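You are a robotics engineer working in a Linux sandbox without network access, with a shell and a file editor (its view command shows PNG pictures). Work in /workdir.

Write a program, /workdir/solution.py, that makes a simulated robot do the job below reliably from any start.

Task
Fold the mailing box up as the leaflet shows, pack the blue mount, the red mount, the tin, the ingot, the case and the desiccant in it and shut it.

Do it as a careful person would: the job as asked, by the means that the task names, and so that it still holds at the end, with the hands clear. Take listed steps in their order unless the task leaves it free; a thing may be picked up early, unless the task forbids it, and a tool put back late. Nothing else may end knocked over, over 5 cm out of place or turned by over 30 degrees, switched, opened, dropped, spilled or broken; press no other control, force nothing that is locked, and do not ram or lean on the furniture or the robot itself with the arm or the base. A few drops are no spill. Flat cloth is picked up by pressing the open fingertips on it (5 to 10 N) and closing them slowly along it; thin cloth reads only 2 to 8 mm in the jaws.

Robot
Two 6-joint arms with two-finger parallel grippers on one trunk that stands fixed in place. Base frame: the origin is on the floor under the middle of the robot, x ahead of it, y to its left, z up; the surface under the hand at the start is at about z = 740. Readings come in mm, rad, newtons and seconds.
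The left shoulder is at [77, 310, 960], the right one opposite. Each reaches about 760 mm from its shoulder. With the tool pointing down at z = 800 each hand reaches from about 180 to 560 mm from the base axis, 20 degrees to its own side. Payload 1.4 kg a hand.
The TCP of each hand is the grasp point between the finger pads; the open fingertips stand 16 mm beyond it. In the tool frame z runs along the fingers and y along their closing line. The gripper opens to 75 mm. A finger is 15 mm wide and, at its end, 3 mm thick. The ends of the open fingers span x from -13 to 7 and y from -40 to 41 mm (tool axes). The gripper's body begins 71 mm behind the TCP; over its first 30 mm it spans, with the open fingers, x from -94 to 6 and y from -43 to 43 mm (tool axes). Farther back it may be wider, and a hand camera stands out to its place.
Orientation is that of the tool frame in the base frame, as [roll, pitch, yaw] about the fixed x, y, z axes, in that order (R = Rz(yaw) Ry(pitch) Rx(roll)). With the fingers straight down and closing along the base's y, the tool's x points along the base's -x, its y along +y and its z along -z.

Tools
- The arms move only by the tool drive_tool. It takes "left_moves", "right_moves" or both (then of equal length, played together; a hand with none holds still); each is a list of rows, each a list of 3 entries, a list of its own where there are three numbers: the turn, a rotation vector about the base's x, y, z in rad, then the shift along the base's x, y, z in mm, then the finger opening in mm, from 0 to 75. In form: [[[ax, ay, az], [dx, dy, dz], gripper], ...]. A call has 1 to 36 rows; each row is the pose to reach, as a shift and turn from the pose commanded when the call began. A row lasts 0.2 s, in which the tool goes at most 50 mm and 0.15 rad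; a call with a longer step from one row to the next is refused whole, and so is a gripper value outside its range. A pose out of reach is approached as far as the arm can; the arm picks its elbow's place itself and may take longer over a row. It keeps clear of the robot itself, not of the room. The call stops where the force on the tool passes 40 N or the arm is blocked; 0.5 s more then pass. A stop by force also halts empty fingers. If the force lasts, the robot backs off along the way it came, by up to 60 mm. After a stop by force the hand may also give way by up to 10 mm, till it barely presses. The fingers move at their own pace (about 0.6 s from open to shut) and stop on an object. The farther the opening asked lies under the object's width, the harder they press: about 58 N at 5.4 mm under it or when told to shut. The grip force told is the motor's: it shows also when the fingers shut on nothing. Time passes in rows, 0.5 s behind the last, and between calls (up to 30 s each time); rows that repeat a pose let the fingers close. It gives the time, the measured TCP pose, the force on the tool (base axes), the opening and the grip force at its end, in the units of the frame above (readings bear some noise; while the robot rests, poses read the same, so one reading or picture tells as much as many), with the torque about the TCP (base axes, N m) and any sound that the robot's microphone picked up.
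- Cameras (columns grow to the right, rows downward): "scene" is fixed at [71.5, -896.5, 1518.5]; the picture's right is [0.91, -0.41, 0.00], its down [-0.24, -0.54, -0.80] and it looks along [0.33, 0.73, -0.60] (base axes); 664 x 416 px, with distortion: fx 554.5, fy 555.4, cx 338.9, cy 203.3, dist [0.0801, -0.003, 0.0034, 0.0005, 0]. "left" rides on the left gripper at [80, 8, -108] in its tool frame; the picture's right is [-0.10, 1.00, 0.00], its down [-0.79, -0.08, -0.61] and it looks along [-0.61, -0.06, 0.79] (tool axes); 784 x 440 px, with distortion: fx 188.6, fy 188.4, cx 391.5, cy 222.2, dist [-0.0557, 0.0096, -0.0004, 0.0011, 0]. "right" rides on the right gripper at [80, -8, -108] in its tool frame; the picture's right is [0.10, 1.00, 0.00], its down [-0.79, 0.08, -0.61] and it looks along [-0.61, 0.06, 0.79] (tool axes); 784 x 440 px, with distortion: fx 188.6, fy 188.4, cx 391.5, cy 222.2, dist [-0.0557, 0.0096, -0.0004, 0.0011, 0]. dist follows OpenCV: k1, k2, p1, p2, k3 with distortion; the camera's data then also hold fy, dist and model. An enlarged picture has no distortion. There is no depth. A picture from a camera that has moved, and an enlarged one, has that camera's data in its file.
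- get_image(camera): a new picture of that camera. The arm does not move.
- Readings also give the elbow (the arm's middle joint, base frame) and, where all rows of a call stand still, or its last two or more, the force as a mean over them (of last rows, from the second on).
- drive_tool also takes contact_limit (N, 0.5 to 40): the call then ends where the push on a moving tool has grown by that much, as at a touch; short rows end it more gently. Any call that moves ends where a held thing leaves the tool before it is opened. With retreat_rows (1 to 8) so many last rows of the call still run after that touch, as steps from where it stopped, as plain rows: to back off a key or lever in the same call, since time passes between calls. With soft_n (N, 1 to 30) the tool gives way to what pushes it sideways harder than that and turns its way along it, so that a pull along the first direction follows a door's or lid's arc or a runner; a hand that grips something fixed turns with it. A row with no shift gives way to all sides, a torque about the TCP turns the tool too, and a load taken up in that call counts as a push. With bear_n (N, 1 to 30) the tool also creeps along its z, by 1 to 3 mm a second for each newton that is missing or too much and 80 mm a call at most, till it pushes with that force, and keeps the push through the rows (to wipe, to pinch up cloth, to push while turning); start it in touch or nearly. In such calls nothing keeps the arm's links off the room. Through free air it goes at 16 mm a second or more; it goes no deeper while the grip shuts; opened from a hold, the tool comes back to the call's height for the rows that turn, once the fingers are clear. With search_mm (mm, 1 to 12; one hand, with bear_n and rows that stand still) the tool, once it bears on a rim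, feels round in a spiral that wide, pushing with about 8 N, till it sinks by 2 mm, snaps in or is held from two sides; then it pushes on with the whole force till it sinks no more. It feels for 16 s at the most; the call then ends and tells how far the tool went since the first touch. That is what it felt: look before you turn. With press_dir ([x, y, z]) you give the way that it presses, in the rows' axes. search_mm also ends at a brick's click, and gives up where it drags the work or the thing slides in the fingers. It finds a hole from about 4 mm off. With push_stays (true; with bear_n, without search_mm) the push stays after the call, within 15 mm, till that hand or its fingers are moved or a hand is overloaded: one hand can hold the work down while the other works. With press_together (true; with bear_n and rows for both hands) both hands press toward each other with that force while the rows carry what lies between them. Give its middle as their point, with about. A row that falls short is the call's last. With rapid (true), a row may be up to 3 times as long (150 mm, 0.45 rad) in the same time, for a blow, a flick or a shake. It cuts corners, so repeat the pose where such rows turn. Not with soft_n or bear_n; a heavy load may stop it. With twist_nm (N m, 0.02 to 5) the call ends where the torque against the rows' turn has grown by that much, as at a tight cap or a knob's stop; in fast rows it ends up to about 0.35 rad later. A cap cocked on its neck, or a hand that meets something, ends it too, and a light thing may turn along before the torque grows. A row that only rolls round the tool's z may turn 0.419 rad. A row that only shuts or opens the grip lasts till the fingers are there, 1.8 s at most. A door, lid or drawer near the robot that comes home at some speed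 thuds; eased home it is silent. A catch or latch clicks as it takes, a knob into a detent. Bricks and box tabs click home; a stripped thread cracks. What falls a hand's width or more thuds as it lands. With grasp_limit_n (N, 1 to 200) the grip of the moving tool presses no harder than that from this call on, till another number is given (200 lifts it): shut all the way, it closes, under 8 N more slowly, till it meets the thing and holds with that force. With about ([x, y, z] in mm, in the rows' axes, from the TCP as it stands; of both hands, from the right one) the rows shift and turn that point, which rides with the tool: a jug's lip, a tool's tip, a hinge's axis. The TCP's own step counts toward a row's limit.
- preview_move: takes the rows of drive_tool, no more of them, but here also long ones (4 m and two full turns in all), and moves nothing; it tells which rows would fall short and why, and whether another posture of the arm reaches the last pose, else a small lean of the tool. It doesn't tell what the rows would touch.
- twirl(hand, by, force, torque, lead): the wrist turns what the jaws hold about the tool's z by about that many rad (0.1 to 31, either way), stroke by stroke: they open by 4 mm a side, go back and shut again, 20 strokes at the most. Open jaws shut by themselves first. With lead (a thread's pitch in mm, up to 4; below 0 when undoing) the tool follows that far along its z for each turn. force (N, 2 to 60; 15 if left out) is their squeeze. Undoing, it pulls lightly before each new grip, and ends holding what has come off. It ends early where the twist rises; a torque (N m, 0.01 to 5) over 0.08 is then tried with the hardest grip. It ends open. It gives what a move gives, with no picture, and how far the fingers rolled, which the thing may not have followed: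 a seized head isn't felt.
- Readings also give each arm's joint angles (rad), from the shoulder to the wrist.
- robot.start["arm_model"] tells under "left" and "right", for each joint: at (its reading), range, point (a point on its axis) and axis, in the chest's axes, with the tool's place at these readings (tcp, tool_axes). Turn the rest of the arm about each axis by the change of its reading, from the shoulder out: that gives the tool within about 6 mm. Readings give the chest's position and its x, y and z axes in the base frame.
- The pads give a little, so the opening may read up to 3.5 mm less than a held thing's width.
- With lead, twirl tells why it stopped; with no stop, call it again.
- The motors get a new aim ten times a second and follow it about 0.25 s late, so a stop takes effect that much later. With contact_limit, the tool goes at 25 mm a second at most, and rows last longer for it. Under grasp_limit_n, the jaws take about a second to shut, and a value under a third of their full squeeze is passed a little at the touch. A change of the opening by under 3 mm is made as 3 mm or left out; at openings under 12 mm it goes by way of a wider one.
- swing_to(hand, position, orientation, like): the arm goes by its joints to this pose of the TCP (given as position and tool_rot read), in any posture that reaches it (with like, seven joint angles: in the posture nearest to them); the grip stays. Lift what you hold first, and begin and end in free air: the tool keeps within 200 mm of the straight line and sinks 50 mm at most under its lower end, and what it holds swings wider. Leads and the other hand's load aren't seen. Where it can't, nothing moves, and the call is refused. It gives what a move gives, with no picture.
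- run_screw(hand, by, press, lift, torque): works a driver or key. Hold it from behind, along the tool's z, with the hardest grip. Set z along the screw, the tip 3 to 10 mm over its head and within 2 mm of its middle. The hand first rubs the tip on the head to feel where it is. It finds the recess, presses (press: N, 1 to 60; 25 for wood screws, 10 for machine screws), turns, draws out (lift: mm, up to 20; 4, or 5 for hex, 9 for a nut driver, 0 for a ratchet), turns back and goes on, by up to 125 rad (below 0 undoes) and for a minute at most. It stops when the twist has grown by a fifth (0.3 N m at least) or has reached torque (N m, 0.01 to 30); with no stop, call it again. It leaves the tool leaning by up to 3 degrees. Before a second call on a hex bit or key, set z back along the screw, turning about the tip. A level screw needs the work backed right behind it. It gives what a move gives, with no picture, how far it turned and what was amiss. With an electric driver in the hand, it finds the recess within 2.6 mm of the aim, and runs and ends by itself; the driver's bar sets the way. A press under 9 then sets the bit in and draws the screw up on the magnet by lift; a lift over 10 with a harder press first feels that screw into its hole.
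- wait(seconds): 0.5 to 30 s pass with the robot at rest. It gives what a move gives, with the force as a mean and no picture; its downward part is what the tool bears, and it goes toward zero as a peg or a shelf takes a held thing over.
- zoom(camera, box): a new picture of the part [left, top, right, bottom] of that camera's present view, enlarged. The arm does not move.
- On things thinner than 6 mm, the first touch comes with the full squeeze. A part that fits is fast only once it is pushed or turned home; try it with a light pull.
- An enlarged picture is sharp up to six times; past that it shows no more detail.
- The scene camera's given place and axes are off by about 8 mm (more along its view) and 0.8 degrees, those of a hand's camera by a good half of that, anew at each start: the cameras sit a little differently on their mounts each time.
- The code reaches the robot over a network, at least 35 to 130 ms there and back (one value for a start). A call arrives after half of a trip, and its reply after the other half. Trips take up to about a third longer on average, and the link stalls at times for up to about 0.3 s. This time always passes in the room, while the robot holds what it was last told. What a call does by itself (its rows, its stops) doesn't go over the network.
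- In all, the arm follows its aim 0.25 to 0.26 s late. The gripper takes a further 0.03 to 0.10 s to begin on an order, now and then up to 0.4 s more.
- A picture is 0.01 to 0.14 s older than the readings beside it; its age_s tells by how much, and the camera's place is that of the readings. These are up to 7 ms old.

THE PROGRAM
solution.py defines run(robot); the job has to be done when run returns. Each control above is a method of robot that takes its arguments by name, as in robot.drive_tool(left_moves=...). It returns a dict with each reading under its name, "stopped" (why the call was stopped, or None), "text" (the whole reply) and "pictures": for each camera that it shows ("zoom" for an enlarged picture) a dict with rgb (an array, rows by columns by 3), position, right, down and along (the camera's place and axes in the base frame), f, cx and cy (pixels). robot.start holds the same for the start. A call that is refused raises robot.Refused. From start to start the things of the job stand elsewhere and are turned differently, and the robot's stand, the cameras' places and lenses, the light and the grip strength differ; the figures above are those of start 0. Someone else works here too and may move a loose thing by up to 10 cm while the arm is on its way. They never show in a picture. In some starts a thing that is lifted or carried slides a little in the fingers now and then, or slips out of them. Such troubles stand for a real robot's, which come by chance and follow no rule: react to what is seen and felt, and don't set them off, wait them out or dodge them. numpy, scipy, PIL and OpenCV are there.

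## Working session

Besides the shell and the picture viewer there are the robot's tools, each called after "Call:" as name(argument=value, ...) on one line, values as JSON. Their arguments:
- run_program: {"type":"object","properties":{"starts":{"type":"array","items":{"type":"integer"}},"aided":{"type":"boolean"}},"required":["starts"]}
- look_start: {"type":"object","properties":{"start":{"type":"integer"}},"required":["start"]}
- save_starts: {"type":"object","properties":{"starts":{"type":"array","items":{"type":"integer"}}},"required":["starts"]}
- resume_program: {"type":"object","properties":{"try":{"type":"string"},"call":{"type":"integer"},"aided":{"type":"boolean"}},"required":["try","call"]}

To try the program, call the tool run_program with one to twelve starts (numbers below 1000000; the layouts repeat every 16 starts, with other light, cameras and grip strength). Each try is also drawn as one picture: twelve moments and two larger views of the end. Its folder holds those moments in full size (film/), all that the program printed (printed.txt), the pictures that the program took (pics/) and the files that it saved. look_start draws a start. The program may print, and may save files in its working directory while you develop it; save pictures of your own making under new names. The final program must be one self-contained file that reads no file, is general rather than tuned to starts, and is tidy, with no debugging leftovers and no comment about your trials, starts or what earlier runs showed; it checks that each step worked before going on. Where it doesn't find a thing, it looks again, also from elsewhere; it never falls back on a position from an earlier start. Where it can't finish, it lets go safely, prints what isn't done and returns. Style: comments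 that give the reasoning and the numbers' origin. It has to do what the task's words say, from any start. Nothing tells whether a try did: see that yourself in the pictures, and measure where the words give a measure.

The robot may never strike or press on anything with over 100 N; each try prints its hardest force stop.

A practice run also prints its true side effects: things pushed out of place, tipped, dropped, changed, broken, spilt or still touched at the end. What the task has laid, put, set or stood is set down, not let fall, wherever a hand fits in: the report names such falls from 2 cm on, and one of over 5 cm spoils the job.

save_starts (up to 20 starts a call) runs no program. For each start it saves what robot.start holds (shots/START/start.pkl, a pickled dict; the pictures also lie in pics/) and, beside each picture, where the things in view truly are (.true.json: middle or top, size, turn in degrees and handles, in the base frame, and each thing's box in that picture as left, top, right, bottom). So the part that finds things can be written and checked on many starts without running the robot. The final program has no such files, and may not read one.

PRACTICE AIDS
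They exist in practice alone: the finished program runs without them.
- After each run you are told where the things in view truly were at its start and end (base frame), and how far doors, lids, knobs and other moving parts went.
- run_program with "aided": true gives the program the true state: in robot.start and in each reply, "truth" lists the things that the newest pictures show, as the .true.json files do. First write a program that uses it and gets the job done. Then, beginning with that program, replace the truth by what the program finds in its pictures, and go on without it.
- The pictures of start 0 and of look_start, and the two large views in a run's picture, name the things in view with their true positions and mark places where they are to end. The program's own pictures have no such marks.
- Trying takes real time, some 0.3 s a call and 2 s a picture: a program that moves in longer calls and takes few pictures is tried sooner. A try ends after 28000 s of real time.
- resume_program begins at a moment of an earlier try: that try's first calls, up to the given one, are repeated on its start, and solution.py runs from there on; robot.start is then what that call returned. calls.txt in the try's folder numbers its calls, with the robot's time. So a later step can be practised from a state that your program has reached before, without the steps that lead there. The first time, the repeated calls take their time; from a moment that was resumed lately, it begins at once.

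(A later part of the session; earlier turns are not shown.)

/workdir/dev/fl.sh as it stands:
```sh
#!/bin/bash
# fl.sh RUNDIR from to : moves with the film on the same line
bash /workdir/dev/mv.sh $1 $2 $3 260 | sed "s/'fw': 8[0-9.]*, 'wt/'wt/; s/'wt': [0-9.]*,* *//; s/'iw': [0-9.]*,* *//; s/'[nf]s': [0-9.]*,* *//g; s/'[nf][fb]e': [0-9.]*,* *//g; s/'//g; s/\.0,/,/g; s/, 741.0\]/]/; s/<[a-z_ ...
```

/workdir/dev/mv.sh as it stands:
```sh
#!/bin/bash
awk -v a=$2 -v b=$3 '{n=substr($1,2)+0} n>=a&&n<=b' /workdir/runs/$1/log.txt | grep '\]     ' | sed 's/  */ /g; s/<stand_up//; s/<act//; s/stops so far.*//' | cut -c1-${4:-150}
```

Call:
resume_program(try="081_start0", call=842, aided=true)

```text
start 0: the program ran to its end; ended at 1518 s after 91 calls; force stops 0; side effects: none; picture: runs/083_start0/film.png
truly, at the start (base frame, mm): mailing box middle [472.0, 135.0, 741.0], turned -4.0 degrees; blue mount middle [483.0, -168.0, 749.0], turned -172.0 degrees; mailing box inside top [472.0, 136.0, 743.0], turned -4.0 degrees; red mount middle [461.0, -232.0, 749.0], turned -87.0 degrees; tin middle [357.0, -108.0, 750.0], turned 60.0 degrees; ingot middle [621.0, -52.0, 748.0], turned 140.0 degrees; case middle [346.0, -244.0, 749.0], turned -65.0 degrees; desiccant middle [504.0, -103.0, 751.0], turned 147.0 degrees; mailing box left lid wing middle [376.0, 361.0, 741.0], turned to 0.0 degrees (shut 90.0, open 0.0); mailing box lid flap middle [493.0, 451.0, 741.0], turned to 0.0 degrees (shut 90.0, open 0.0); mailing box lid middle [486.0, 351.0, 741.0], turned to 0.0 degrees (shut 90.0, open 0.0); mailing box left back ear middle [359.0, 253.0, 741.0], turned to 0.0 degrees (shut 90.0, open 0.0); mailing box inner wall middle [461.0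, -30.0, 741.0], turned to 0.0 degrees (shut 90.0, open 0.0); mailing box left front ear middle [345.0, 30.0, 741.0], turned to -0.0 degrees (shut 90.0, open 0.0); mailing box wall top middle [463.0, -3.0, 741.0], turned to -0.0 degrees (shut 90.0, open 0.0); mailing box back wall middle [479.0, 245.0, 741.0], turned to -0.0 degrees (shut 90.0, open 0.0)
truly, at the end (base frame, mm): mailing box middle [400.0, 62.0, 741.0], turned -1.0 degrees; blue mount middle [454.0, 104.0, 752.0], turned -142.0 degrees; mailing box inside top [400.0, 64.0, 743.0], turned -1.0 degrees; red mount middle [401.0, 105.0, 752.0], turned 33.0 degrees; tin middle [349.0, 104.0, 753.0], turned -8.0 degrees; ingot middle [453.0, 34.0, 751.0], turned 89.0 degrees; case middle [404.0, 37.0, 752.0], turned -91.0 degrees; desiccant middle [353.0, 37.0, 754.0], turned 131.0 degrees; mailing box lid middle [402.0, 165.0, 858.0], turned to 51.8 degrees (shut 90.0, open 0.0); mailing box right front ear middle [466.0, -23.0, 766.0], turned to 89.6 degrees (shut 90.0, open 0.0); mailing box wall top middle [398.0, -21.0, 790.0], turned to 81.2 degrees (shut 90.0, open 0.0); mailing box front wall middle [398.0, -25.0, 766.0], turned to 89.5 degrees (shut 90.0, open 0.0); mailing box inner wall middle [398.0, -17.0, 767.0], turned to 97.9 degrees (shut 90.0, open 0.0); mailing box back wall middle [402.0, 165.0, 760.0], turned to 49.2 degrees (shut 90.0, open 0.0); mailing box left lid wing middle [309.0, 148.0, 858.0], turned to 89.3 degrees (shut 90.0, open 0.0); mailing box right lid wing middle [494.0, 144.0, 858.0], turned to 88.3 degrees (shut 90.0, open 0.0)
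truly, parts that move: mailing box left lid wing turns from 90 (shut) to 0 (open) degrees: 0 at the start, 0 to 90 on the way, 89.3 at the end; mailing box lid flap turns from 90 (shut) to 0 (open) degrees: 0 at the start, 0 to 90.8 on the way, 53.3 at the end; mailing box lid turns from 90 (shut) to 0 (open) degrees: 0 at the start, -1.3 to 79.9 on the way, 51.8 at the end; mailing box left back ear turns from 90 (shut) to 0 (open) degrees: 0 at the start, 0 to 90 on the way, 89.3 at the end; mailing box inner wall turns from 90 (shut) to 0 (open) degrees: 0 at the start, 0 to 98.3 on the way, 97.9 at the end; mailing box left front ear turns from 90 (shut) to 0 (open) degrees: -0 at the start, -0 to 89.6 on the way, 89.6 at the end; mailing box wall top turns from 90 (shut) to 0 (open) degrees: -0 at the start, -0 to 81.2 on the way, 81.2 at the end; mailing box back wall turns from 90 (shut) to 0 (open) degrees: -0 at the start, -0 to 90.5 on the way, 49.2 at the end
```

```bash
cd /workdir; bash dev/fl.sh 083_start0 862 945 | cut -c1-200
```

```text
[862] sweep_lid:1759 l tip [ -3.6 -38.2 111.6] lag [-3.6 -1.4 2.5] o 0.0 F [0.2, -0.7, 3.1]
[863] tuck_flap:1771 r tip [ -2.4 -87.7 131.8] lag [-2.4 -1.6 -0.4] o 0.0 F [0.5, -1, -5.0] {l: 65.2, f: 52.7, nw: 90, } [401, 45] 1.0
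[866] tuck_flap:1772 r tip [ -1.4 -82.3 99.2] lag [-1.4 -2.6 -0.6] o 0.0 F [-2.9, -0.1, 2.8] {l: 67.1, f: 55.9, nw: 90, } [401, 45] 1.0
[869] tuck_flap:1775 l tip [-1.7 95.6 5.4] lag [-1.7 0.6 0.4] o 0.0 F [-6.9, 3, 1.9] {bw: 90.5, l: 67.2, f: 55.9, } [401, 45] 1.0
[872] tuck_flap:1777 l tip [-0.1 95.8 3.8] lag [-0.1 0.8 -0.2] o 0.0 F [-2.7, 2, 0.5] {bw: 90.5, l: 67.2, f: 55.9, } [401, 45] 1.0
[875] tuck_flap:1778 l tip [-0.6 97.4 0.4] lag [-0.6 2.4 0.4] o 0.0 F [5.7, -1.1, 11.3] {bw: 90.4, l: 67.2, f: 55.9, } [401, 45] 1.0
[878] tuck_flap:1781 r tip [ -1.7 -78.4 93.3] lag [-1.7 -2.4 -0.7] o 0.0 F [-1.3, -1.6, 1.0] {bw: 86.5, l: 72.7, f: 59.9, } [401, 45] 1.0
[881] tuck_flap:1781 r tip [ -1.7 -72.6 89. ] lag [-1.7 -3.6 -0. ] o 0.0 F [-1.3, -3.7, 2.4] {bw: 86.4, f: 77.3, } [401, 45] 1.0
[884] tuck_flap:1781 r tip [ -1.4 -67.4 83.3] lag [-1.4 -4.4 -0.7] o 0.0 F [-2.4, -6.7, 2.6] {bw: 86.3, f: 74.7, } [401, 45] 1.0
[887] tuck_flap:1781 r tip [ -1.3 -68.6 77.6] lag [-1.2 -8.6 -1.4] o 0.0 F [-2.5, -6, 3.1] {bw: 86.3, f: 69.2, } [401, 45] 1.0
[890] tuck_flap:1781 r tip [ -1.6 -69.8 72.5] lag [-1.6 -9.8 -1.5] o 0.0 F [-0.6, -8.5, 3.3] {bw: 86.5, f: 64.1, } [401, 45] 1.0
[893] tuck_flap:1781 r tip [ -1.5 -70.3 68.5] lag [ -1.5 -10.3 -0.5] o 0.0 F [-1.3, -7.9, 4.3] {bw: 86.7, f: 58.8, } [401, 45] 1.0
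[896] tuck_flap:1781 r tip [ -2. -70.6 63.9] lag [-2. -9.6 0.9] o 0.0 F [-0.3, -8.4, 5.3] {bw: 86.8, f: 51, } [401, 45] 1.0
[899] tuck_flap:1781 r tip [ -1.9 -70.8 61.8] lag [-1.9 -7.8 4.8] o 0.0 F [-2, -9.3, 7.2] {bw: 86.9, f: 44.6, } [401, 45] 1.0
[902] tuck_flap:1781 r tip [ -1.9 -70.9 61.7] lag [-1.9 -5.9 10.7] o 0.0 F [0.6, -7.8, 7.8] {bw: 86.9, f: 44.3, } [401, 45] 1.0
[906] tuck_flap:1783 r tip [ -1.1 -89.5 57.9] lag [-1.1 2.5 -1.1] o 0.0 F [1.3, 0.9, -0.4] {bw: 87.1, f: 46.4, } [401, 46] 1.0
[910] tuck_flap:1785 r tip [ 0.7 -71.2 84.4] lag [ 0.7 -16.2 -0.6] o 0.0 F [0.2, -4.5, 1.0] {bw: 87, l: 73, f: 81.7, } [401, 45] 1.0
[913] tuck_flap:1786 r tip [ -0. -73.7 52.3] lag [ 0. -18.7 2.3] o 0.0 F [0, -3.3, 8.1] {bw: 87, f: 90.8, } [401, 46] 1.0
[917] tuck_flap:1788 r tip [ -1.3 -74.4 79.2] lag [-1.2 -0.7 -3.1] o 0.0 F [1.5, 0.5, -1.8] {bw: 86.9, f: 89.3, } [401, 46] 1.0
[920] tuck_flap:1789 l tip [ -0.1 114. 16.5] lag [-0.1 -1. -3.5] o 0.0 F [0.5, -1, -2.6] {bw: 86, f: 88, } [401, 45] 1.0
[923] shut:1798 l tip [ 0.2 255.5 120.8] lag [ 0.2 -4.5 0.8] o 75.0 F [2.3, -0.4, -1.0]
[924] shut:1800 r tip [ 1.7 -189.3 129. ] lag [ 1.7 0.7 -1. ] o 74.8 F [4.3, 2.5, -0.1]
[927] shut:1800 r tip [ -70.2 -150.4 128.3] lag [-0.2 -0.4 -1.7] o 74.8 F [5.2, 0.6, 0.9]
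[930] shut:1800 r tip [ 78.9 -148.9 129.7] lag [-1.1 1.1 -0.3] o 74.8 F [3.7, 3.9, -0.4]
```

```bash
cd /workdir && ls && wc -l src/*.py && cat dev/cfg.py && cat src/h_steps.py
```

```text
dev
old
pics
runs
shots
solution.py
src
start0
tmp
  365 src/a_core.py
  142 src/b_box.py
  158 src/c_sight.py
  132 src/d_things.py
  247 src/e_job.py
  209 src/f_carry.py
  236 src/g_fold.py
  300 src/h_steps.py
    4 src/z_run.py
 1793 total
FILM=['tuck_flap']
TOL=8
NEXT='end'
def steps(m,S,first): return S[first:]
CAMS=['right']
# ---------------------------------------------------------------- the leaflet's steps

def lack(job):
    """The shift that the flat blank needs for the left hand to work on its far side."""
    x, y, _ = apply(job.box.pose, (120, 10, 0))
    goal = np.clip(y, 90, 330)
    reach = job.left.points[0, 0] + np.sqrt(445 ** 2 - (goal - job.left.points[0, 1]) ** 2)
    return np.array([np.clip(x, 420, min(reach, job.far - 55)) - x, goal - y, 0])


def fold_far_side(job):
    def act():
        if job.box.angles['far side'] < 58 and np.linalg.norm(lack(job)) > 16:
            drag(job, lack(job) + 10 * unit(lack(job)))
        else:
            stand_up(job, 'far', 20, 0, -1, job.spot(370, 187), job.spot(410, 187))

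    job.look()
    repeat(job, 'the far side is not up', ['far side'], lambda: job.box.angles['far side'] > 76, act, 14)


def fold_near_side(job):
    def act():
        bring(job, job.spot(420, 187), 25, 12)
        stand_up(job, 'near', -40, 30, 1, job.spot(385, 160, 27), job.spot(380, 166))

    repeat(job, 'the near side is not up', ['near side'], lambda: job.box.angles['near side'] > 76, act, 10)


def fold_front_ears(job):
    for side, u, holder in (('near', 60, upright(180, 45, -85)), ('far', -60, upright(155, 45, -100))):
        def act():
            bring(job, job.spot(380, 166), 20, 6)
            hold(job, job.right, (u, -165), holder, 8)
            turn_ear(job, side, 'front')
            unhold(job, job.right)

        name = side + ' front ear'
        repeat(job, f'the {name} is not folded', [name], lambda: job.box.angles[name] > 74, act)


def crease_front_wall(job):
    """Tips the tray over the front wall, which then stands off the table far enough for a finger."""
    def act():
        held = grab(job, 'near side', -35, 22, 32, 1)
        carry(job, held, job.spot(400, 170))
        tip_tray(job, 'front wall', held, 55)
        job.box.angles['front wall'] = spring_back(55)
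        carry(job, held, job.spot(400, 135))
        release(job, job.left, held)

    repeat(job, 'the front wall is not creased', ['front wall'], lambda: job.box.angles['front wall'] > 19, act)


def astride(v, z, lean, opening, which=1):
    """The right hand with its fingers in line with v, and the leading (1) or trailing one at a place."""
    return put(turn(Y, -8) @ upright(180, lean, -90), (0, v, z), finger(which * opening / 2))


def roll_front_wall(job):
    """One finger lifts the wall, bends its end over the ears and leads that down inside.

    It keeps near the free edge: on a short lever it would push the wall so hard that the ears
    swing in under the inner wall. The other finger comes down outside, so that closing the two
    lays the plies together.
    """
    rig, arm = job.rig, job.right

    def touch(wall, top, inner, out):
        """The v and z of a fingertip that lies on the inner wall's back, `out` from its crease."""
        M = folded('inner wall', {'front wall': wall, 'wall top': top, 'inner wall': inner})
        return apply(M, (0, -141.3 - out, 0))[1:] - (2.5 * max(sin(wall + top + inner), 0), 0)

    def follow(way, mm):  # v, z, lean, opening, and the push along v and z
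        rig.move(arm, [astride(*row[:4]) for row in way], [row[3] for row in way],
                 [np.array([0, *row[4:]]) for row in way], finger(way[-1][3] / 2), mm=mm, rad=0.05, rest=2)

    wall, top = job.box.angles['front wall'], max(job.box.angles['wall top'], 0)
    way = [(*touch(wall - 8 + t * (96 - wall), top + 5 * t, top / 6 + 4 * t, 22 + 9 * t),
            30 - 22 * t, 4 + 42 * t, 3 * t, 0) for t in np.linspace(0, 1, 5)]
    job.approach(arm, astride(way[0][0] - 45, way[0][1], 30, 4), 4)
    follow(way, 10)
    for angle in (12, 25, 42, 60, 78):  # round the wall's top
        if angle > top:
            follow([(*touch(91, angle, 11, 31), 5, 46, 5 * cos(angle + 18), -5.5 * sin(angle + 18))], 6)
    for v, z, *push in ((-50, 43, -0.5, -7), (-52, 36, -0.5, -11), (-57, 28, 0, -13), (-62, 18, 0, -11)):
        follow([(v, z, 0, v + 94, *push)], 6)
        if rig.tip(arm)[2] < 15:
            break
    if rig.tip(arm)[2] > 27:
        raise Failed('the inner wall does not go down')
    rig.move(arm, astride(-83, 6, 0, 0), [8], -6 * Z, mm=3, rest=2)
    rig.move(arm, [astride(-83, z, 0, 0) for z in (6, 20)], 26, mm=8)


def seat_tabs(job):
    """Squeezes the plies together, which brings the tabs over the slots, and strokes them in."""
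    rig, arm = job.rig, job.right
    rig.grip(arm, 0, grasp_limit_n=35)
    rig.move(arm, [astride(-83, z, 0, 0) for z in (19, 7)], push=-10 * Z, mm=3, rest=2, grasp_limit_n=6)
    rig.grip(arm, 25, grasp_limit_n=200)
    rig.move(arm, astride(-83, 80, 0, 0))


def press_wall_top(job, u):
    """Presses the inner wall's tabs into the floor's slots."""
    rig, arm, top = job.rig, job.right, put(upright(270, 8, -130), (u, -82, 52))
    job.approach(arm, shift(0, 0, 10) @ top, 50)
    rig.move(arm, [top] * 3, push=[-3 * Z, -10 * Z, -20 * Z], mm=8, rest=2)
    rig.move(arm, [top, shift(0, 0, 35) @ top], push=[-2 * Z, None])


def fold_front_wall(job):
    rig = job.rig

    def act():
        if job.box.angles['front wall'] < 80:
            bring(job, job.spot(400, 135), 20, 6)
            hold(job, job.left, (0, 60), upright(175, 36, 90), 18)
            try:
                roll_front_wall(job)
            except Failed:
                job.box.angles.update({'front wall': 48, 'wall top': 50, 'inner wall': 8})
                raise
            seat_tabs(job)
            unhold(job, job.left)
            job.rest(job.left)
            job.box.angles.update({'front wall': 90, 'wall top': 81, 'inner wall': 99, 'near side': 89,
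                                   'far side': 89, 'near front ear': 90, 'far front ear': 90})
        else:
            job.rest(job.left)
            job.approach(job.right, astride(-83, 65, 0, 0), 30)
            rig.move(job.right, astride(-83, 20, 0, 0), mm=15)
            seat_tabs(job)
        for u in (0, -50, 50):  # the middle, then each of the two tabs
            if rig.heard.count('click') < 2:
                press_wall_top(job, u)

    rig.heard = ''
    repeat(job, 'the front wall has not clicked home', ['front wall'],
           lambda: 'click' in rig.heard and job.box.angles['front wall'] > 80, act)


def fold_back_ears(job):
    """The right hand stands against the front wall, so that the tray can't turn with the ear."""
    rig, stopper = job.rig, put(upright(270, 45, -95), (0, -94.5, 18))
    for side in ('near', 'far'):
        def act():
            bring(job, job.spot(400, 135), 20, 6)
            job.approach(job.right, shift(0, -20, 0) @ stopper, 70)
            rig.move(job.right, stopper, mm=8)
            turn_ear(job, side, 'back')
            rig.move(job.right, shift(0, -25, 7) @ stopper)

        name = side + ' back ear'
        repeat(job, f'the {name} is not folded', [name], lambda: job.box.angles[name] > 74, act)


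def fold_back_wall(job):
    """The wall stays up by a third of the way, and holds the lid off the table."""
    def act():
        bring(job, job.spot(400, 135), 20, 6)
        held = grab(job, 'near side', 35, 24, -18, 1)
        carry(job, held, job.spot(400, 95, 10))
        tip_tray(job, 'back wall', held, 84)
        job.box.angles['back wall'] = 30
        carry(job, held, job.spot(405, 70))
        release(job, job.left, held)

    repeat(job, 'the back wall is not folded', ['back wall'], lambda: job.box.angles['back wall'] > 20, act)


def fold_wings(job):
    """The wrist's range takes a wing half of the way; a second grip takes it past square."""
    ways = {'near wing': ((job.spot(405, 70), (48, 28, 65, -1), 0, 105), (job.spot(405, 40, 13), (48, 28, 68, 1), 80, 157)),
            'far wing': ((job.spot(405, 40, 13), (48, 28, 90, -1), 0, 98), (job.spot(405, 40, 13), (35, 22, 40, 1), 75, 157))}
    for name, (start, finish) in ways.items():
        def act():
            place, *way = start if job.box.angles[name] < 40 else finish
            bring(job, place, 15, 4)
            bend(job, name, *way)

        repeat(job, f'the {name} is not folded', ['back wall', name], lambda: job.box.angles[name] > 86, act, 6)


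def fold_flap(job):
    """The flap is only folded square: it is its spring that holds the lid shut."""
    def act():
        bring(job, job.spot(405, 40, 13), 25, 14)
        bend(job, 'flap', (0, 17, -15, -1), 0, 94)

    repeat(job, 'the flap is not folded', ['back wall', 'flap'], lambda: job.box.angles['flap'] > 40, act)


def inside(job, item):
    """Whether an item stands where neither the walls nor the lid's wings and flap will meet it."""
    rim = np.c_[item.outline()[0], np.zeros(36)]
    u, v, _ = apply(inv(job.box.pose) @ item.pose, rim).T
    return np.abs(u).max() < 83 and v.min() > -63 and v.max() < 76


def pack_item(job, item):
    """Brings an item to its slot, by way of a handier place if it can't be taken well for that."""
    def best(choices):
        return max(((plan_grasp(job, item, goals)[0], goals) for goals in choices), key=lambda pair: pair[0])

    u, v, yaw = item.slot
    for _ in range(8):
        slot = job.box.pose @ rigid(turn(Z, yaw), (u, v, CARD))
        merit, goals = best([alike(item, slot)])
        barred = grid(MAP_X, MAP_Y, TABLE)[..., 1] > job.box.pose[1, 3] - 175
        other, places = best([[], *parking(job, item, barred)]) if merit < 9 else (-np.inf, [])
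        if other > merit + 4:
            if not transfer(job, item, places):
                survey(job)
            continue
        if transfer(job, item, goals):
            pose, quality = item.match(job.look(arm=job.right), *slot[:2, 3], CARD)
            say('PLACED', item.name, apply(inv(job.box.pose), pose[:3, 3]), quality, merit)
            item.pose = pose
            item.packed = quality > 0.4 and inside(job, item)
            if item.packed:
                return
        survey(job)
    raise Failed(f'the {item.name} is not packed')


def pack(job):
    bring(job, job.spot(403, 45), 20, 7)
    job.look(arm=job.right)
    for item in job.items:
        if not item.packed:
            pack_item(job, item)


def sweep_lid(job):
    """The left hand brings the lid over, and holds it with the flap well above the front wall.

    Its fingertip keeps to one spot near the lid's end: sliding, it would drag the box along.
    """
    rig, wall, lid = job.rig, job.box.angles['back wall'], job.box.angles['lid']

    def behind(wall, lid, opening=75):
        lean = np.interp(wall + lid, [30, 90, 135, 155], [35, 20, 14, 35])
        place = apply(folded('lid', {'back wall': wall, 'lid': lid}), (0, 273, 0))
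        return put(turn(Y, -15) @ upright(180, lean, 90), place, finger(opening / 2))

    # The push would shift the box, so the right hand stands against its front wall.
    stopper = astride(-91.5, 25, 45, 0)
    job.approach(job.right, shift(0, -25, 5) @ stopper, 0)
    rig.move(job.right, stopper, mm=8)
    job.approach(job.left, behind(wall, lid) @ shift(0, 18, -65), 75)
    way = [behind(a, lid) for a in np.linspace(wall, 90, 7)]
    rig.move(job.left, [way[0] @ shift(0, 18, 0)] + way, mm=22)
    rig.move(job.left, [behind(88, a) for a in np.linspace(lid, max(lid, 50), 7)[1:]], push=-Z, mm=22)
    rig.move(job.left, [behind(88, 60, 50), behind(88, 67, 0)], [50, 0], -Z, finger(0), mm=8)
    job.box.angles.update({'back wall': 88, 'lid': 67})


def tuck_flap(job):
    """The right fingertips fold the flap under, and draw the lid down with it by their friction."""
    rig, arm = job.rig, job.right

    def on_flap(lid, flap):
        place = apply(folded('flap', {'back wall': 88, 'lid': lid, 'flap': flap}), (0, 297.6 + 16, 0))
        return astride(*place[1:] - (1.5, 0), 45, 0)

    rig.move(arm, [astride(-130, 55, 45, 0), astride(-125, 110, 45, 0), shift(0, -10, 20) @ on_flap(67, 52)], mm=25)
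    rig.move(arm, [on_flap(67, 52), on_flap(71, 56)], push=[None, -1.5 * Z], mm=10)
    # The left hand's shut fingers, set on the table, bear the push from behind.
    brace = put(turn(Y, -8) @ upright(180, 14, 90), (0, 95, 0))
    rig.move(job.left, [shift(0, 20, 20) @ rig.where(job.left), shift(0, 25, 95) @ brace, shift(0, 15, 12) @ brace,
                        shift(0, 0, 5) @ brace], mm=25)
    rig.steer(job.left, shift(0, 0, 4) @ brace)
    rig.move(job.left, brace, push=-12 * Z, mm=5)
    for v, z, *push in ((-76, 94, 1.3, -1.8), (-69, 89, 3, -2), (-63, 84, 4, -2), (-60, 79, 4.5, -2), (-60, 74, 4.5, -2),
                        (-60, 69, 4.5, -2), (-61, 63, 4.5, -2), (-63, 57, 4.5, -2), (-65, 51, 4, -2)):
        rig.move(arm, astride(v, z, 45, 0), push=np.array([0, *push]), mm=4, rest=1)
    rig.wait(5)
    rig.move(arm, astride(-92, 59, 45, 0), mm=5)
    rig.wait(2)
    rig.move(arm, [astride(-92, 90, 30, 0), astride(-55, 85, 15, 0)], mm=15)
    rig.move(arm, [astride(-55, 50, 15, 0)] * 2, push=[-2 * Z, -4 * Z], mm=5, rest=2)
    rig.wait(6)
    rig.move(arm, shift(0, 0, 30) @ rig.where(arm), mm=8)
    rig.move(job.left, [brace, shift(0, 20, 20) @ brace], mm=15)
    job.box.angles.update({'back wall': 87, 'lid': 92, 'flap': 84, 'near wing': 90, 'far wing': 90})


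def shut(job):
    job.look('back wall', 'lid')
    sweep_lid(job)
    tuck_flap(job)
    rig = job.rig
    rig.move(job.left, put(upright(180, 20, 90), (0, 260, 120)), 75)
    for u, v, z, side, lean in ((0, -190, 130, 270, 20), (-70, -150, 130, 240, 20), (80, -150, 130, 300, 20)):
        rig.move(job.right, put(upright(side, lean, -100), (u, v, z)), 75)
        rig.wait(2)
        views = [job.view(job.right)]
        track(views, job.box, ['lid'])
```

```bash
cd /workdir && cat src/a_core.py src/b_box.py
```

```text
import contextlib
import itertools

import cv2
import numpy as np
from scipy.spatial.transform import Rotation

# Units: mm, N and degrees; only joint angles and rotation vectors are in rad. Poses are 4 x 4.
X, Y, Z = np.eye(3)
TABLE = 740.0
TIP = np.array([-1.0, 0.0, 16.0])  # middle of the fingertips, in the tool frame


class Failed(Exception):
    """A step did not do what it should."""


# ---------------------------------------------------------------- geometry

def sin(degrees):
    return np.sin(np.radians(degrees))


def cos(degrees):
    return np.cos(np.radians(degrees))


def unit(v):
    return v / np.linalg.norm(v, axis=-1, keepdims=True)


def spin(vector):
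    """The matrix of a rotation vector."""
    return cv2.Rodrigues(np.asarray(vector, float))[0]


def spin_of(R):
    return Rotation.from_matrix(R).as_rotvec()


def turn(axis, degrees):
    return spin(np.radians(degrees) * np.asarray(axis, float))


def rigid(R=None, p=(0, 0, 0)):
    M = np.eye(4)
    if R is not None:
        M[:3, :3] = R
    M[:3, 3] = p
    return M


def shift(x, y, z):
    return rigid(None, (x, y, z))


def about(point, R):
    return rigid(R, point - R @ point)


def inv(M):
    return rigid(M[:3, :3].T, -M[:3, :3].T @ M[:3, 3])


def apply(M, points):
    return np.asarray(points, float) @ M[:3, :3].T + M[:3, 3]


def nudge(six):
    """A small pose change from three turns (degrees) and three shifts."""
    return rigid(spin(np.radians(six[:3])), six[3:6])


def nudge_of(M):
    return np.r_[np.degrees(spin_of(M[:3, :3])), M[:3, 3]]


def on_table(x, y, yaw=0.0):
    return rigid(turn(Z, yaw), (x, y, TABLE))


def heading(v):
    return np.degrees(np.arctan2(v[1], v[0]))


def wrap(degrees, period=360):
    return (degrees + period / 2) % period - period / 2


def pointing(along, x_axis):
    """The tool's orientation from the direction of its fingers and of its x axis."""
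    return np.column_stack([x_axis, np.cross(along, x_axis), along])


def upright(camera_side, lean=0.0, lean_side=0.0):
    """Fingers down and the camera toward one heading, then the wrist leant toward another."""
    down = pointing(-Z, np.array([cos(camera_side), sin(camera_side), 0]))
    return turn([-sin(lean_side), cos(lean_side), 0], lean) @ down


def put(R, place, point=TIP):
    """The tool pose that has this orientation and brings a point of the tool to a place."""
    return rigid(R, np.asarray(place, float) - R @ point)


def finger(offset):
    """The tip of the finger that stands this far along the closing line."""
    return TIP + offset * Y


def between(A, B, t, point=TIP):
    R = spin(t * spin_of(B[:3, :3] @ A[:3, :3].T)) @ A[:3, :3]
    return put(R, (1 - t) * apply(A, point) + t * apply(B, point), point)


def gap(A, B):
    """How far two poses lie apart, in mm and in rad."""
    return np.linalg.norm(B[:3, 3] - A[:3, 3]), np.linalg.norm(spin_of(B[:3, :3] @ A[:3, :3].T))


# ---------------------------------------------------------------- the arms

JOINTS = [0, 1, 3, 4, 5, 6]  # the third of the seven listed joints does not move
# Joint stiffness in N m/rad, from how far the tool trails its command under a known force.
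STIFFNESS = np.array([80.0, 80.0, 80.0, 10.0, 10.0, 10.0])
# Mean and spread of `Arm.errors` on this make of arm, measured with the hand cameras.
USUAL_ERRORS = np.r_[np.zeros(6), 0.04, 0.07, 0.45, 0.75, 0, -1.2, np.zeros(10)]
ERROR_SPREAD = np.r_[0.7, 1, 1, 2, 2, 2, 0.05, 0.08, 0.15, 0.25, 0.3, 0.5, 0.1, 14, 6, 5, [0.4] * 3, [5] * 3]
PLAY = np.radians(0.12)  # the first joint trails its reading by this much


def camera_pose(picture):
    axes = np.array([picture['right'], picture['down'], picture['along']]).T
    return rigid(Rotation.from_matrix(axes).as_matrix(), picture['position'])


class Arm:
    """One arm: its kinematics, its errors and the command that it was last given.

    The readings lie some degrees off the truth. `errors` holds what explains that: the offsets
    of the six joints, the sag of four of them per N m, and small shifts of the arm's base and
    of its camera. All poses that go in or out are true ones.
    """

    def __init__(self, name, start):
        model = start['arm_model'][name]
        chest = rigid(None, (0, 0, round(start['chest position'][2])))
        self.name = name
        self.zero = np.array(model['at'])[JOINTS]
        self.low, self.high = np.array(model['range'])[JOINTS].T
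        self.points = apply(chest, model['point'])[JOINTS]
        self.axes = unit(np.array(model['axis'])[JOINTS])
        self.tool = chest @ rigid(Rotation.from_matrix(np.array(model['tool_axes']).T).as_matrix(),
                                  model['tcp'])
        self.errors = USUAL_ERRORS.copy()
        self.joints = self.zero
        self.opening = start[name + '_opening']  # the opening last asked for
        self.read(start)
        self.mount = inv(self.reading) @ camera_pose(start['pictures'][name])
        self.give_in()
        self.unsure = False  # whether the command is known only roughly

    def read(self, reply):
        R = Rotation.from_euler('xyz', reply[self.name + '_tool_rot']).as_matrix()
        self.reading = rigid(R, reply[self.name + '_position'])
        joints = np.array(reply[self.name + '_joint angles'])[JOINTS]
        joints[0] = np.clip(self.joints[0], joints[0] - PLAY, joints[0] + PLAY)
        self.joints = joints
        self.width = reply[self.name + '_opening']

    def give_in(self):
        """After a stop the command lies about where the tool is."""
        self.command, self.aim, self.bias = self.reading, self.joints, np.zeros(6)
        self.unsure = True

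    def chain(self, q):
        """The tool pose that these joint angles give, with each joint's point and axis."""
        M, points, axes = np.eye(4), [], []
        for point, axis, angle in zip(self.points, self.axes, q - self.zero):
            points.append(apply(M, point))
            axes.append(M[:3, :3] @ axis)
            M = M @ about(point, spin(axis * angle))
        return M @ self.tool, np.array(points), np.array(axes)

    def bend(self, q, errors):
        """What the true joint angles have over their readings."""
        M, points, axes = self.chain(q)
        # Rough masses in kg of upper arm, forearm, wrist and hand, and the joints that bear each.
        loads = ((1.5, points[1:3].mean(0), 2), (1.0, points[2:4].mean(0), 3),
                 (0.4, points[4], 4), (0.9, apply(M, (-44, 0, -100)), 6))
        torque = np.zeros(6)
        for mass, place, n in loads:
            torque[:n] -= 9.81e-3 * mass * (np.cross(axes[:n], place - points[:n]))[:, 2]
        return np.radians(errors[:6] + np.r_[0, errors[6:10], 0] * torque)

    def pose(self, q=None, errors=None):
        """The true pose of the tool at these readings, by default the present ones."""
        q = self.joints if q is None else q
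        errors = self.errors if errors is None else errors
        base = rigid(None, self.points[1])
        return base @ nudge(errors[10:16]) @ inv(base) @ self.chain(q + self.bend(q, errors))[0]

    def eye(self, q=None, errors=None):
        errors = self.errors if errors is None else errors
        return self.pose(q, errors) @ self.mount @ nudge(errors[16:])

    def solve(self, goal, q=None):
        """The readings that bring the tool to a true pose, and by how many mm they miss it.

        At a joint's end the fingertips' place goes before the tool's direction: a turn of 1 rad
        counts as 100 mm.
        """
        if q is None:  # elbow up, facing the goal
            facing = heading(goal[:3, 3] - self.points[0])
            roll = wrap(facing + 180 - heading(goal[:3, 0]))
            q = np.radians([facing * self.axes[0, 2], 45, 75, 60, 90, roll * self.axes[0, 2]])
        low, high = self.low + 0.015, self.high - 0.015
        q = np.clip(q, low, high)
        base = rigid(None, self.points[1])
        goal = base @ inv(nudge(self.errors[10:16])) @ inv(base) @ goal
        bend, step = self.bend(q, self.errors), np.zeros(6)
        for _ in range(40):
            if np.abs(step).max() > 0.02:
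                bend = self.bend(q, self.errors)
            M, points, axes = self.chain(q + bend)
            tip = apply(M, TIP)
            miss = np.r_[apply(goal, TIP) - tip, 100 * spin_of(goal[:3, :3] @ M[:3, :3].T)]
            J = np.vstack([np.cross(axes, tip - points).T, 100 * axes.T])
            pull = J.T @ miss
            J[:, ((q <= low) & (pull < 0)) | ((q >= high) & (pull > 0))] = 0
            step = np.linalg.solve(J.T @ J + 20 * np.eye(6), J.T @ miss)
            if np.abs(step).max() < 2e-4:
                break
            q = np.clip(q + step * min(1, 0.4 / np.abs(step).max()), low, high)
        return q, np.linalg.norm(miss)

    def spring(self, q, force, point):
        """How far the joints' commands have to lie beyond q to push with this force."""
        M, points, axes = self.chain(q)
        return np.cross(axes, apply(M, point) - points) @ force / 1000 / STIFFNESS

    def margin(self, q):
        return np.degrees(min((q - self.low).min(), (self.high - q).min()))


class Rig:
    """The robot, moved by true poses. Those of `move` are given in the frame `self.frame`."""

    def __init__(self, robot):
        self.robot = robot
        self.left, self.right = Arm('left', robot.start), Arm('right', robot.start)
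        self.frame = np.eye(4)
        self.heard = ''

    def call(self, name, **arguments):
        try:
            reply = getattr(self.robot, name)(**arguments)
        except self.robot.Refused as refusal:
            raise Failed(f'{name} was refused: {refusal}') from None
        if 'left_position' in reply:
            self.left.read(reply)
            self.right.read(reply)
        lines = reply['text'].splitlines()
        self.heard += ''.join(line for line in lines if 'heard' in line)
        trouble = reply['stopped'] or ''.join(line for line in lines if 'hand out of reach' in line)
        if trouble:
            self.left.give_in()
            self.right.give_in()
            raise Failed(trouble)
        return reply

    def wait(self, seconds):
        self.call('wait', seconds=seconds)

    def play(self, arm, rows, **options):
        """Drives through rows of (joint aim, joint bias, opening)."""
        for first in range(0, len(rows), 36):
            moves, start = [], arm.command
            for arm.aim, arm.bias, arm.opening in rows[first:first + 36]:
                arm.command = arm.chain(np.clip(arm.aim + arm.bias, arm.low + 0.01, arm.high - 0.01))[0]
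                moves.append([spin_of(arm.command[:3, :3] @ start[:3, :3].T).tolist(),
                              (arm.command[:3, 3] - start[:3, 3]).tolist(),
                              float(np.clip(arm.opening, 0, 75))])
            self.call('drive_tool', **{arm.name + '_moves': moves}, **options)

    @staticmethod
    def rows(arm, knots, mm, rad):
        """Cuts the way between knots of (aim, bias, opening) into rows of at most mm and rad."""
        rows = []
        for a, b in zip(knots, knots[1:]):
            far, angle = gap(arm.chain(a[0] + a[1])[0], arm.chain(b[0] + b[1])[0])
            n = int(max(far / mm, angle / rad)) + 1
            rows += [[u + (v - u) * (i + 1) / n for u, v in zip(a, b)] for i in range(n)]
        return rows

    def move(self, arm, poses, opening=None, push=None, point=TIP, mm=35, rad=0.12, rest=0,
             slack=20, **options):
        """Leads the fingertips along straight lines through one pose or several.

        The joints are soft, so a force is made by commanding beyond the pose: `push` is that
        force at `point`. It and `opening` are one for all poses or a list with one for each.
        """
        poses = poses if isinstance(poses, list) else [poses]
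        pushes = push if isinstance(push, list) else [push] * len(poses)
        openings = opening if isinstance(opening, list) else [opening] * len(poses)
        at_once = opening is not None and not isinstance(opening, list)
        knots = [(arm.aim, arm.bias, opening if at_once else arm.opening)]
        here = arm.pose(arm.aim)
        for pose, force, width in zip(poses, pushes, openings):
            goal, (q, bias, was) = self.frame @ pose, knots[-1]
            far, angle = gap(here, goal)
            n = int(max(far / mm, angle / rad)) + 1
            force = np.zeros(3) if force is None else self.frame[:3, :3] @ np.array(force, float)
            for t in np.arange(1, n + 1) / n:
                q, miss = arm.solve(between(here, goal, t, point), q)
                if miss > slack:
                    raise Failed(f'a pose is out of the {arm.name} arm\'s reach')
                knots.append((q, (1 - t) * bias + t * arm.spring(q, force, point),
                              was if width is None else was + t * (width - was)))
            here = goal
        rows = self.rows(arm, knots, min(1.2 * mm, 46), min(1.2 * rad, 0.14))
        self.play(arm, rows + rows[-1:] * rest, **options)

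    def steer(self, arm, pose, times=1):
        """Brings the tool to a pose against an unknown load: what it lacks is added to the command."""
        for _ in range(times):
            q = arm.solve(self.frame @ pose, arm.aim)[0]
            bias = arm.bias + arm.aim - arm.joints
            self.play(arm, self.rows(arm, [(arm.aim, arm.bias, arm.opening), (q, bias, arm.opening)],
                                     6, 0.05))

    def grip(self, arm, opening, rest=2, **options):
        self.play(arm, [(arm.aim, arm.bias, opening)] * (1 + rest), **options)

    def swing(self, arm, goal, opening=None):
        """Goes through free air to a pose of the base frame, by the joints, so that none wraps."""
        q, miss = arm.solve(goal)
        if miss > 60:
            raise Failed(f'a pose is out of the {arm.name} arm\'s reach')
        opening = arm.opening if opening is None else opening
        start, knots = arm.aim, [(arm.aim, arm.bias, opening)]
        floor = min(apply(arm.pose(start), TIP)[2], apply(goal, TIP)[2])
        n = int(np.abs(q - start).max() / 0.1) + 1
        for t in np.arange(1, n + 1) / n:
            way = start + t * (q - start)
            pose = arm.pose(way)
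            dip = floor - apply(pose, TIP)[2]
            if dip > 2:
                way = arm.solve(shift(0, 0, dip) @ pose, way)[0]
            knots.append((way, np.zeros(6), opening))
        self.play(arm, self.rows(arm, knots, 44, 0.135))

    def recover(self, arm):
        """Rows count from the last command, which is not known after a stop: this sets it anew."""
        self.call('swing_to', hand=arm.name, position=arm.command[:3, 3].tolist(),
                  orientation=Rotation.from_matrix(arm.command[:3, :3]).as_euler('xyz').tolist(),
                  like=np.insert(arm.aim, 2, 0).tolist())
        arm.unsure = False

    def where(self, arm):
        """The true pose of the tool in `self.frame`."""
        return inv(self.frame) @ arm.pose()

    def tip(self, arm, point=TIP):
        return apply(self.where(arm), point)
# ---------------------------------------------------------------- the box

# The box frame lies on the table under the middle of the box's floor. Its y ("v") runs from the
# front wall to the lid, its x ("u") from the side near the robot to the far one. The outlines
# are those of the flat blank, measured in pictures. A hinge's angle is 0 when it is flat.
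CARD = 3.0


class Panel:
    def __init__(self, parent, hinge, out, outline, span):
        self.parent, self.span = parent, span  # span: the angles that its hinge can have
        self.hinge = np.array([*hinge, CARD / 2])
        self.out = np.array([*out, 0.0])  # from the hinge across the panel
        self.axis = np.cross(self.out, Z)
        self.along = np.abs(self.axis)
        corners = np.array(outline, float)
        if cv2.contourArea(corners.astype(np.float32), True) < 0:
            corners = corners[::-1]
        self.corners = corners
        self.length = ((corners - hinge) @ out).max()
        hull = cv2.convexHull(corners.astype(np.float32))[:, 0].astype(float)
        sides = unit(np.roll(hull, -1, 0) - hull)
        self.walls = np.c_[sides[:, 1], -sides[:, 0]]
        self.limits = (self.walls * hull).sum(1)

    def covers(self, points, margin=0.0):
        return (points[..., :2] @ self.walls.T < self.limits + margin).all(-1)


def make_panels():
    def both(half):
        return half + [(-u, v) for u, v in reversed(half)]

    tabs = [(93.8, -141.3), (91.3, -184), (70, -184), (69, -187), (37, -187), (36, -184)]
    ear = [(100.3, 83.3), (143, 83.3), (143, 119), (133.7, 140), (100.3, 140)]
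    wing = [(92.5, 139.5), (104.5, 146.5), (121, 163.5), (132.7, 184.5), (132.7, 275.5), (92.5, 290.5)]
    side = [(96.5, -83.3), (145, -83.3), (145, 83.3), (96.5, 83.3)]
    panels = {
        'floor': Panel(None, (0, 0), (0, 1), both([(96.5, -86.6), (96.5, 86.6)]), (0, 0)),
        'front wall': Panel('floor', (0, -86.6), (0, -1), both([(97.5, -86.6), (97.5, -134.7)]), (-2, 100)),
        'wall top': Panel('front wall', (0, -134.7), (0, -1), both([(93.8, -134.7), (93.8, -141.3)]), (-10, 100)),
        'inner wall': Panel('wall top', (0, -141.3), (0, -1), both(tabs), (-20, 110)),
        'back wall': Panel('floor', (0, 86.6), (0, 1), both([(97.5, 86.6), (97.5, 134.3)]), (-2, 100)),
        'lid': Panel('back wall', (0, 134.3), (0, 1), both([(92.5, 134.3), (92.5, 297.6)]), (-30, 100)),
        'flap': Panel('lid', (0, 297.6), (0, 1), both([(88, 297.6), (76.6, 337)]), (-2, 120)),
    }
    for name, s in (('near', -1), ('far', 1)):
        panels[name + ' side'] = Panel('floor', (s * 96.5, 0), (s, 0), [(s * u, v) for u, v in side], (-2, 115))
        panels[name + ' wing'] = Panel('lid', (s * 92.5, 215), (s, 0), [(s * u, v) for u, v in wing], (-2, 115))
        for end, t in (('front', -1), ('back', 1)):
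            panels[f'{name} {end} ear'] = Panel(name + ' side', (s * 121, t * 83.3), (0, t),
                                                [(s * u, t * v) for u, v in ear], (-12, 120))
    return panels


PANELS = make_panels()
NAMES = list(PANELS)
HINGES = NAMES[1:]


def lineage(name):
    return [] if name == 'floor' else [name] + lineage(PANELS[name].parent)


def folded(name, angles):
    """Takes a panel's points from the flat blank to where they are in the box frame."""
    M = np.eye(4)
    for link in lineage(name):
        M = about(PANELS[link].hinge, turn(PANELS[link].axis, angles.get(link, 0.0))) @ M
    return M


def rim_points():
    """Points along all outlines: place, outward direction, panel, and whether the edge is cut."""
    rows = []
    for index, (name, panel) in enumerate(PANELS.items()):
        for a, b in zip(panel.corners, np.roll(panel.corners, -1, 0)):
            length = np.linalg.norm(b - a)
            way = (b - a) / length
            out = np.array([way[1], -way[0]])
            for t in np.linspace(3, length - 3, int(length / 5)) if length > 10 else []:
                point = a + t * way
                joined = any(other.covers(point + out) for other in PANELS.values() if other is not panel)
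                rows.append([*point, 0, *out, 0, index, not joined])
    rows = np.array(rows)
    return rows[:, :3], rows[:, 3:6], rows[:, 6].astype(int), rows[:, 7] > 0


RIM, RIM_OUT, RIM_PANEL, RIM_CUT = rim_points()
MOVED_BY = np.array([[hinge in lineage(name) for hinge in HINGES] for name in NAMES])


class Box:
    """What is known of the box: its pose and the angle of each hinge."""

    def __init__(self, pose, angles=None):
        self.pose = pose
        self.angles = dict(angles) if angles else dict.fromkeys(HINGES, 0.0)

    @property
    def place(self):
        return np.array([*self.pose[:2, 3], heading(self.pose[:3, 0])])

    def frames(self):
        frames = {'floor': self.pose}
        for name in HINGES:
            panel = PANELS[name]
            frames[name] = frames[panel.parent] @ about(panel.hinge, turn(panel.axis, self.angles[name]))
        return np.array([frames[name] for name in NAMES])

    def corners(self):
        return np.vstack([apply(M, np.c_[panel.corners, np.full(len(panel.corners), CARD / 2)])
                          for M, panel in zip(self.frames(), PANELS.values())])

    def hits(self, eye, points, frames=None):
        """For each panel, at which share of the way from the eye to each point it is crossed."""
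        shares = []
        for M, panel in zip(self.frames() if frames is None else frames, PANELS.values()):
            a = (eye - M[:3, 3]) @ M[:3, :3]
            d = (points - eye) @ M[:3, :3]
            share = (CARD / 2 - a[2]) / (d[:, 2] + 1e-9)
            shares.append(np.where((share > 0) & panel.covers(a + share[:, None] * d, 0.7), share, np.inf))
        return np.array(shares)

    def edges(self, eye, chosen=slice(None)):
        """The rim points where an eye sees the white face end in a brown cut or in the table.

        Gives their places, outward directions, directions along the edge and panels.
        """
        frames, panel, cut = self.frames(), RIM_PANEL[chosen], RIM_CUT[chosen]
        R, p = frames[panel, :3, :3], frames[panel, :3, 3]
        points = np.einsum('nij,nj->ni', R, RIM[chosen]) + p
        out, normal = np.einsum('nij,nj->ni', R, RIM_OUT[chosen]), R[:, :, 2]
        sight = unit(eye - points)
        facing = (sight * normal).sum(1)
        points = points + CARD * normal * (facing > 0)[:, None]
        own = np.arange(len(NAMES))[:, None] == panel
        hidden = (np.where(own, np.inf, self.hits(eye, points - 2 * out, frames)) < 0.985).any(0)
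        beyond = self.hits(eye, points + 4 * out, frames).min(0)
        brown = cut & ((sight * out).sum(1) > 0.3) & (beyond > 0.985)
        seen = ~hidden & (np.abs(facing) > 0.2) & (brown | np.isinf(beyond))
        return points[seen], out[seen], np.cross(normal, out)[seen], panel[seen]
```

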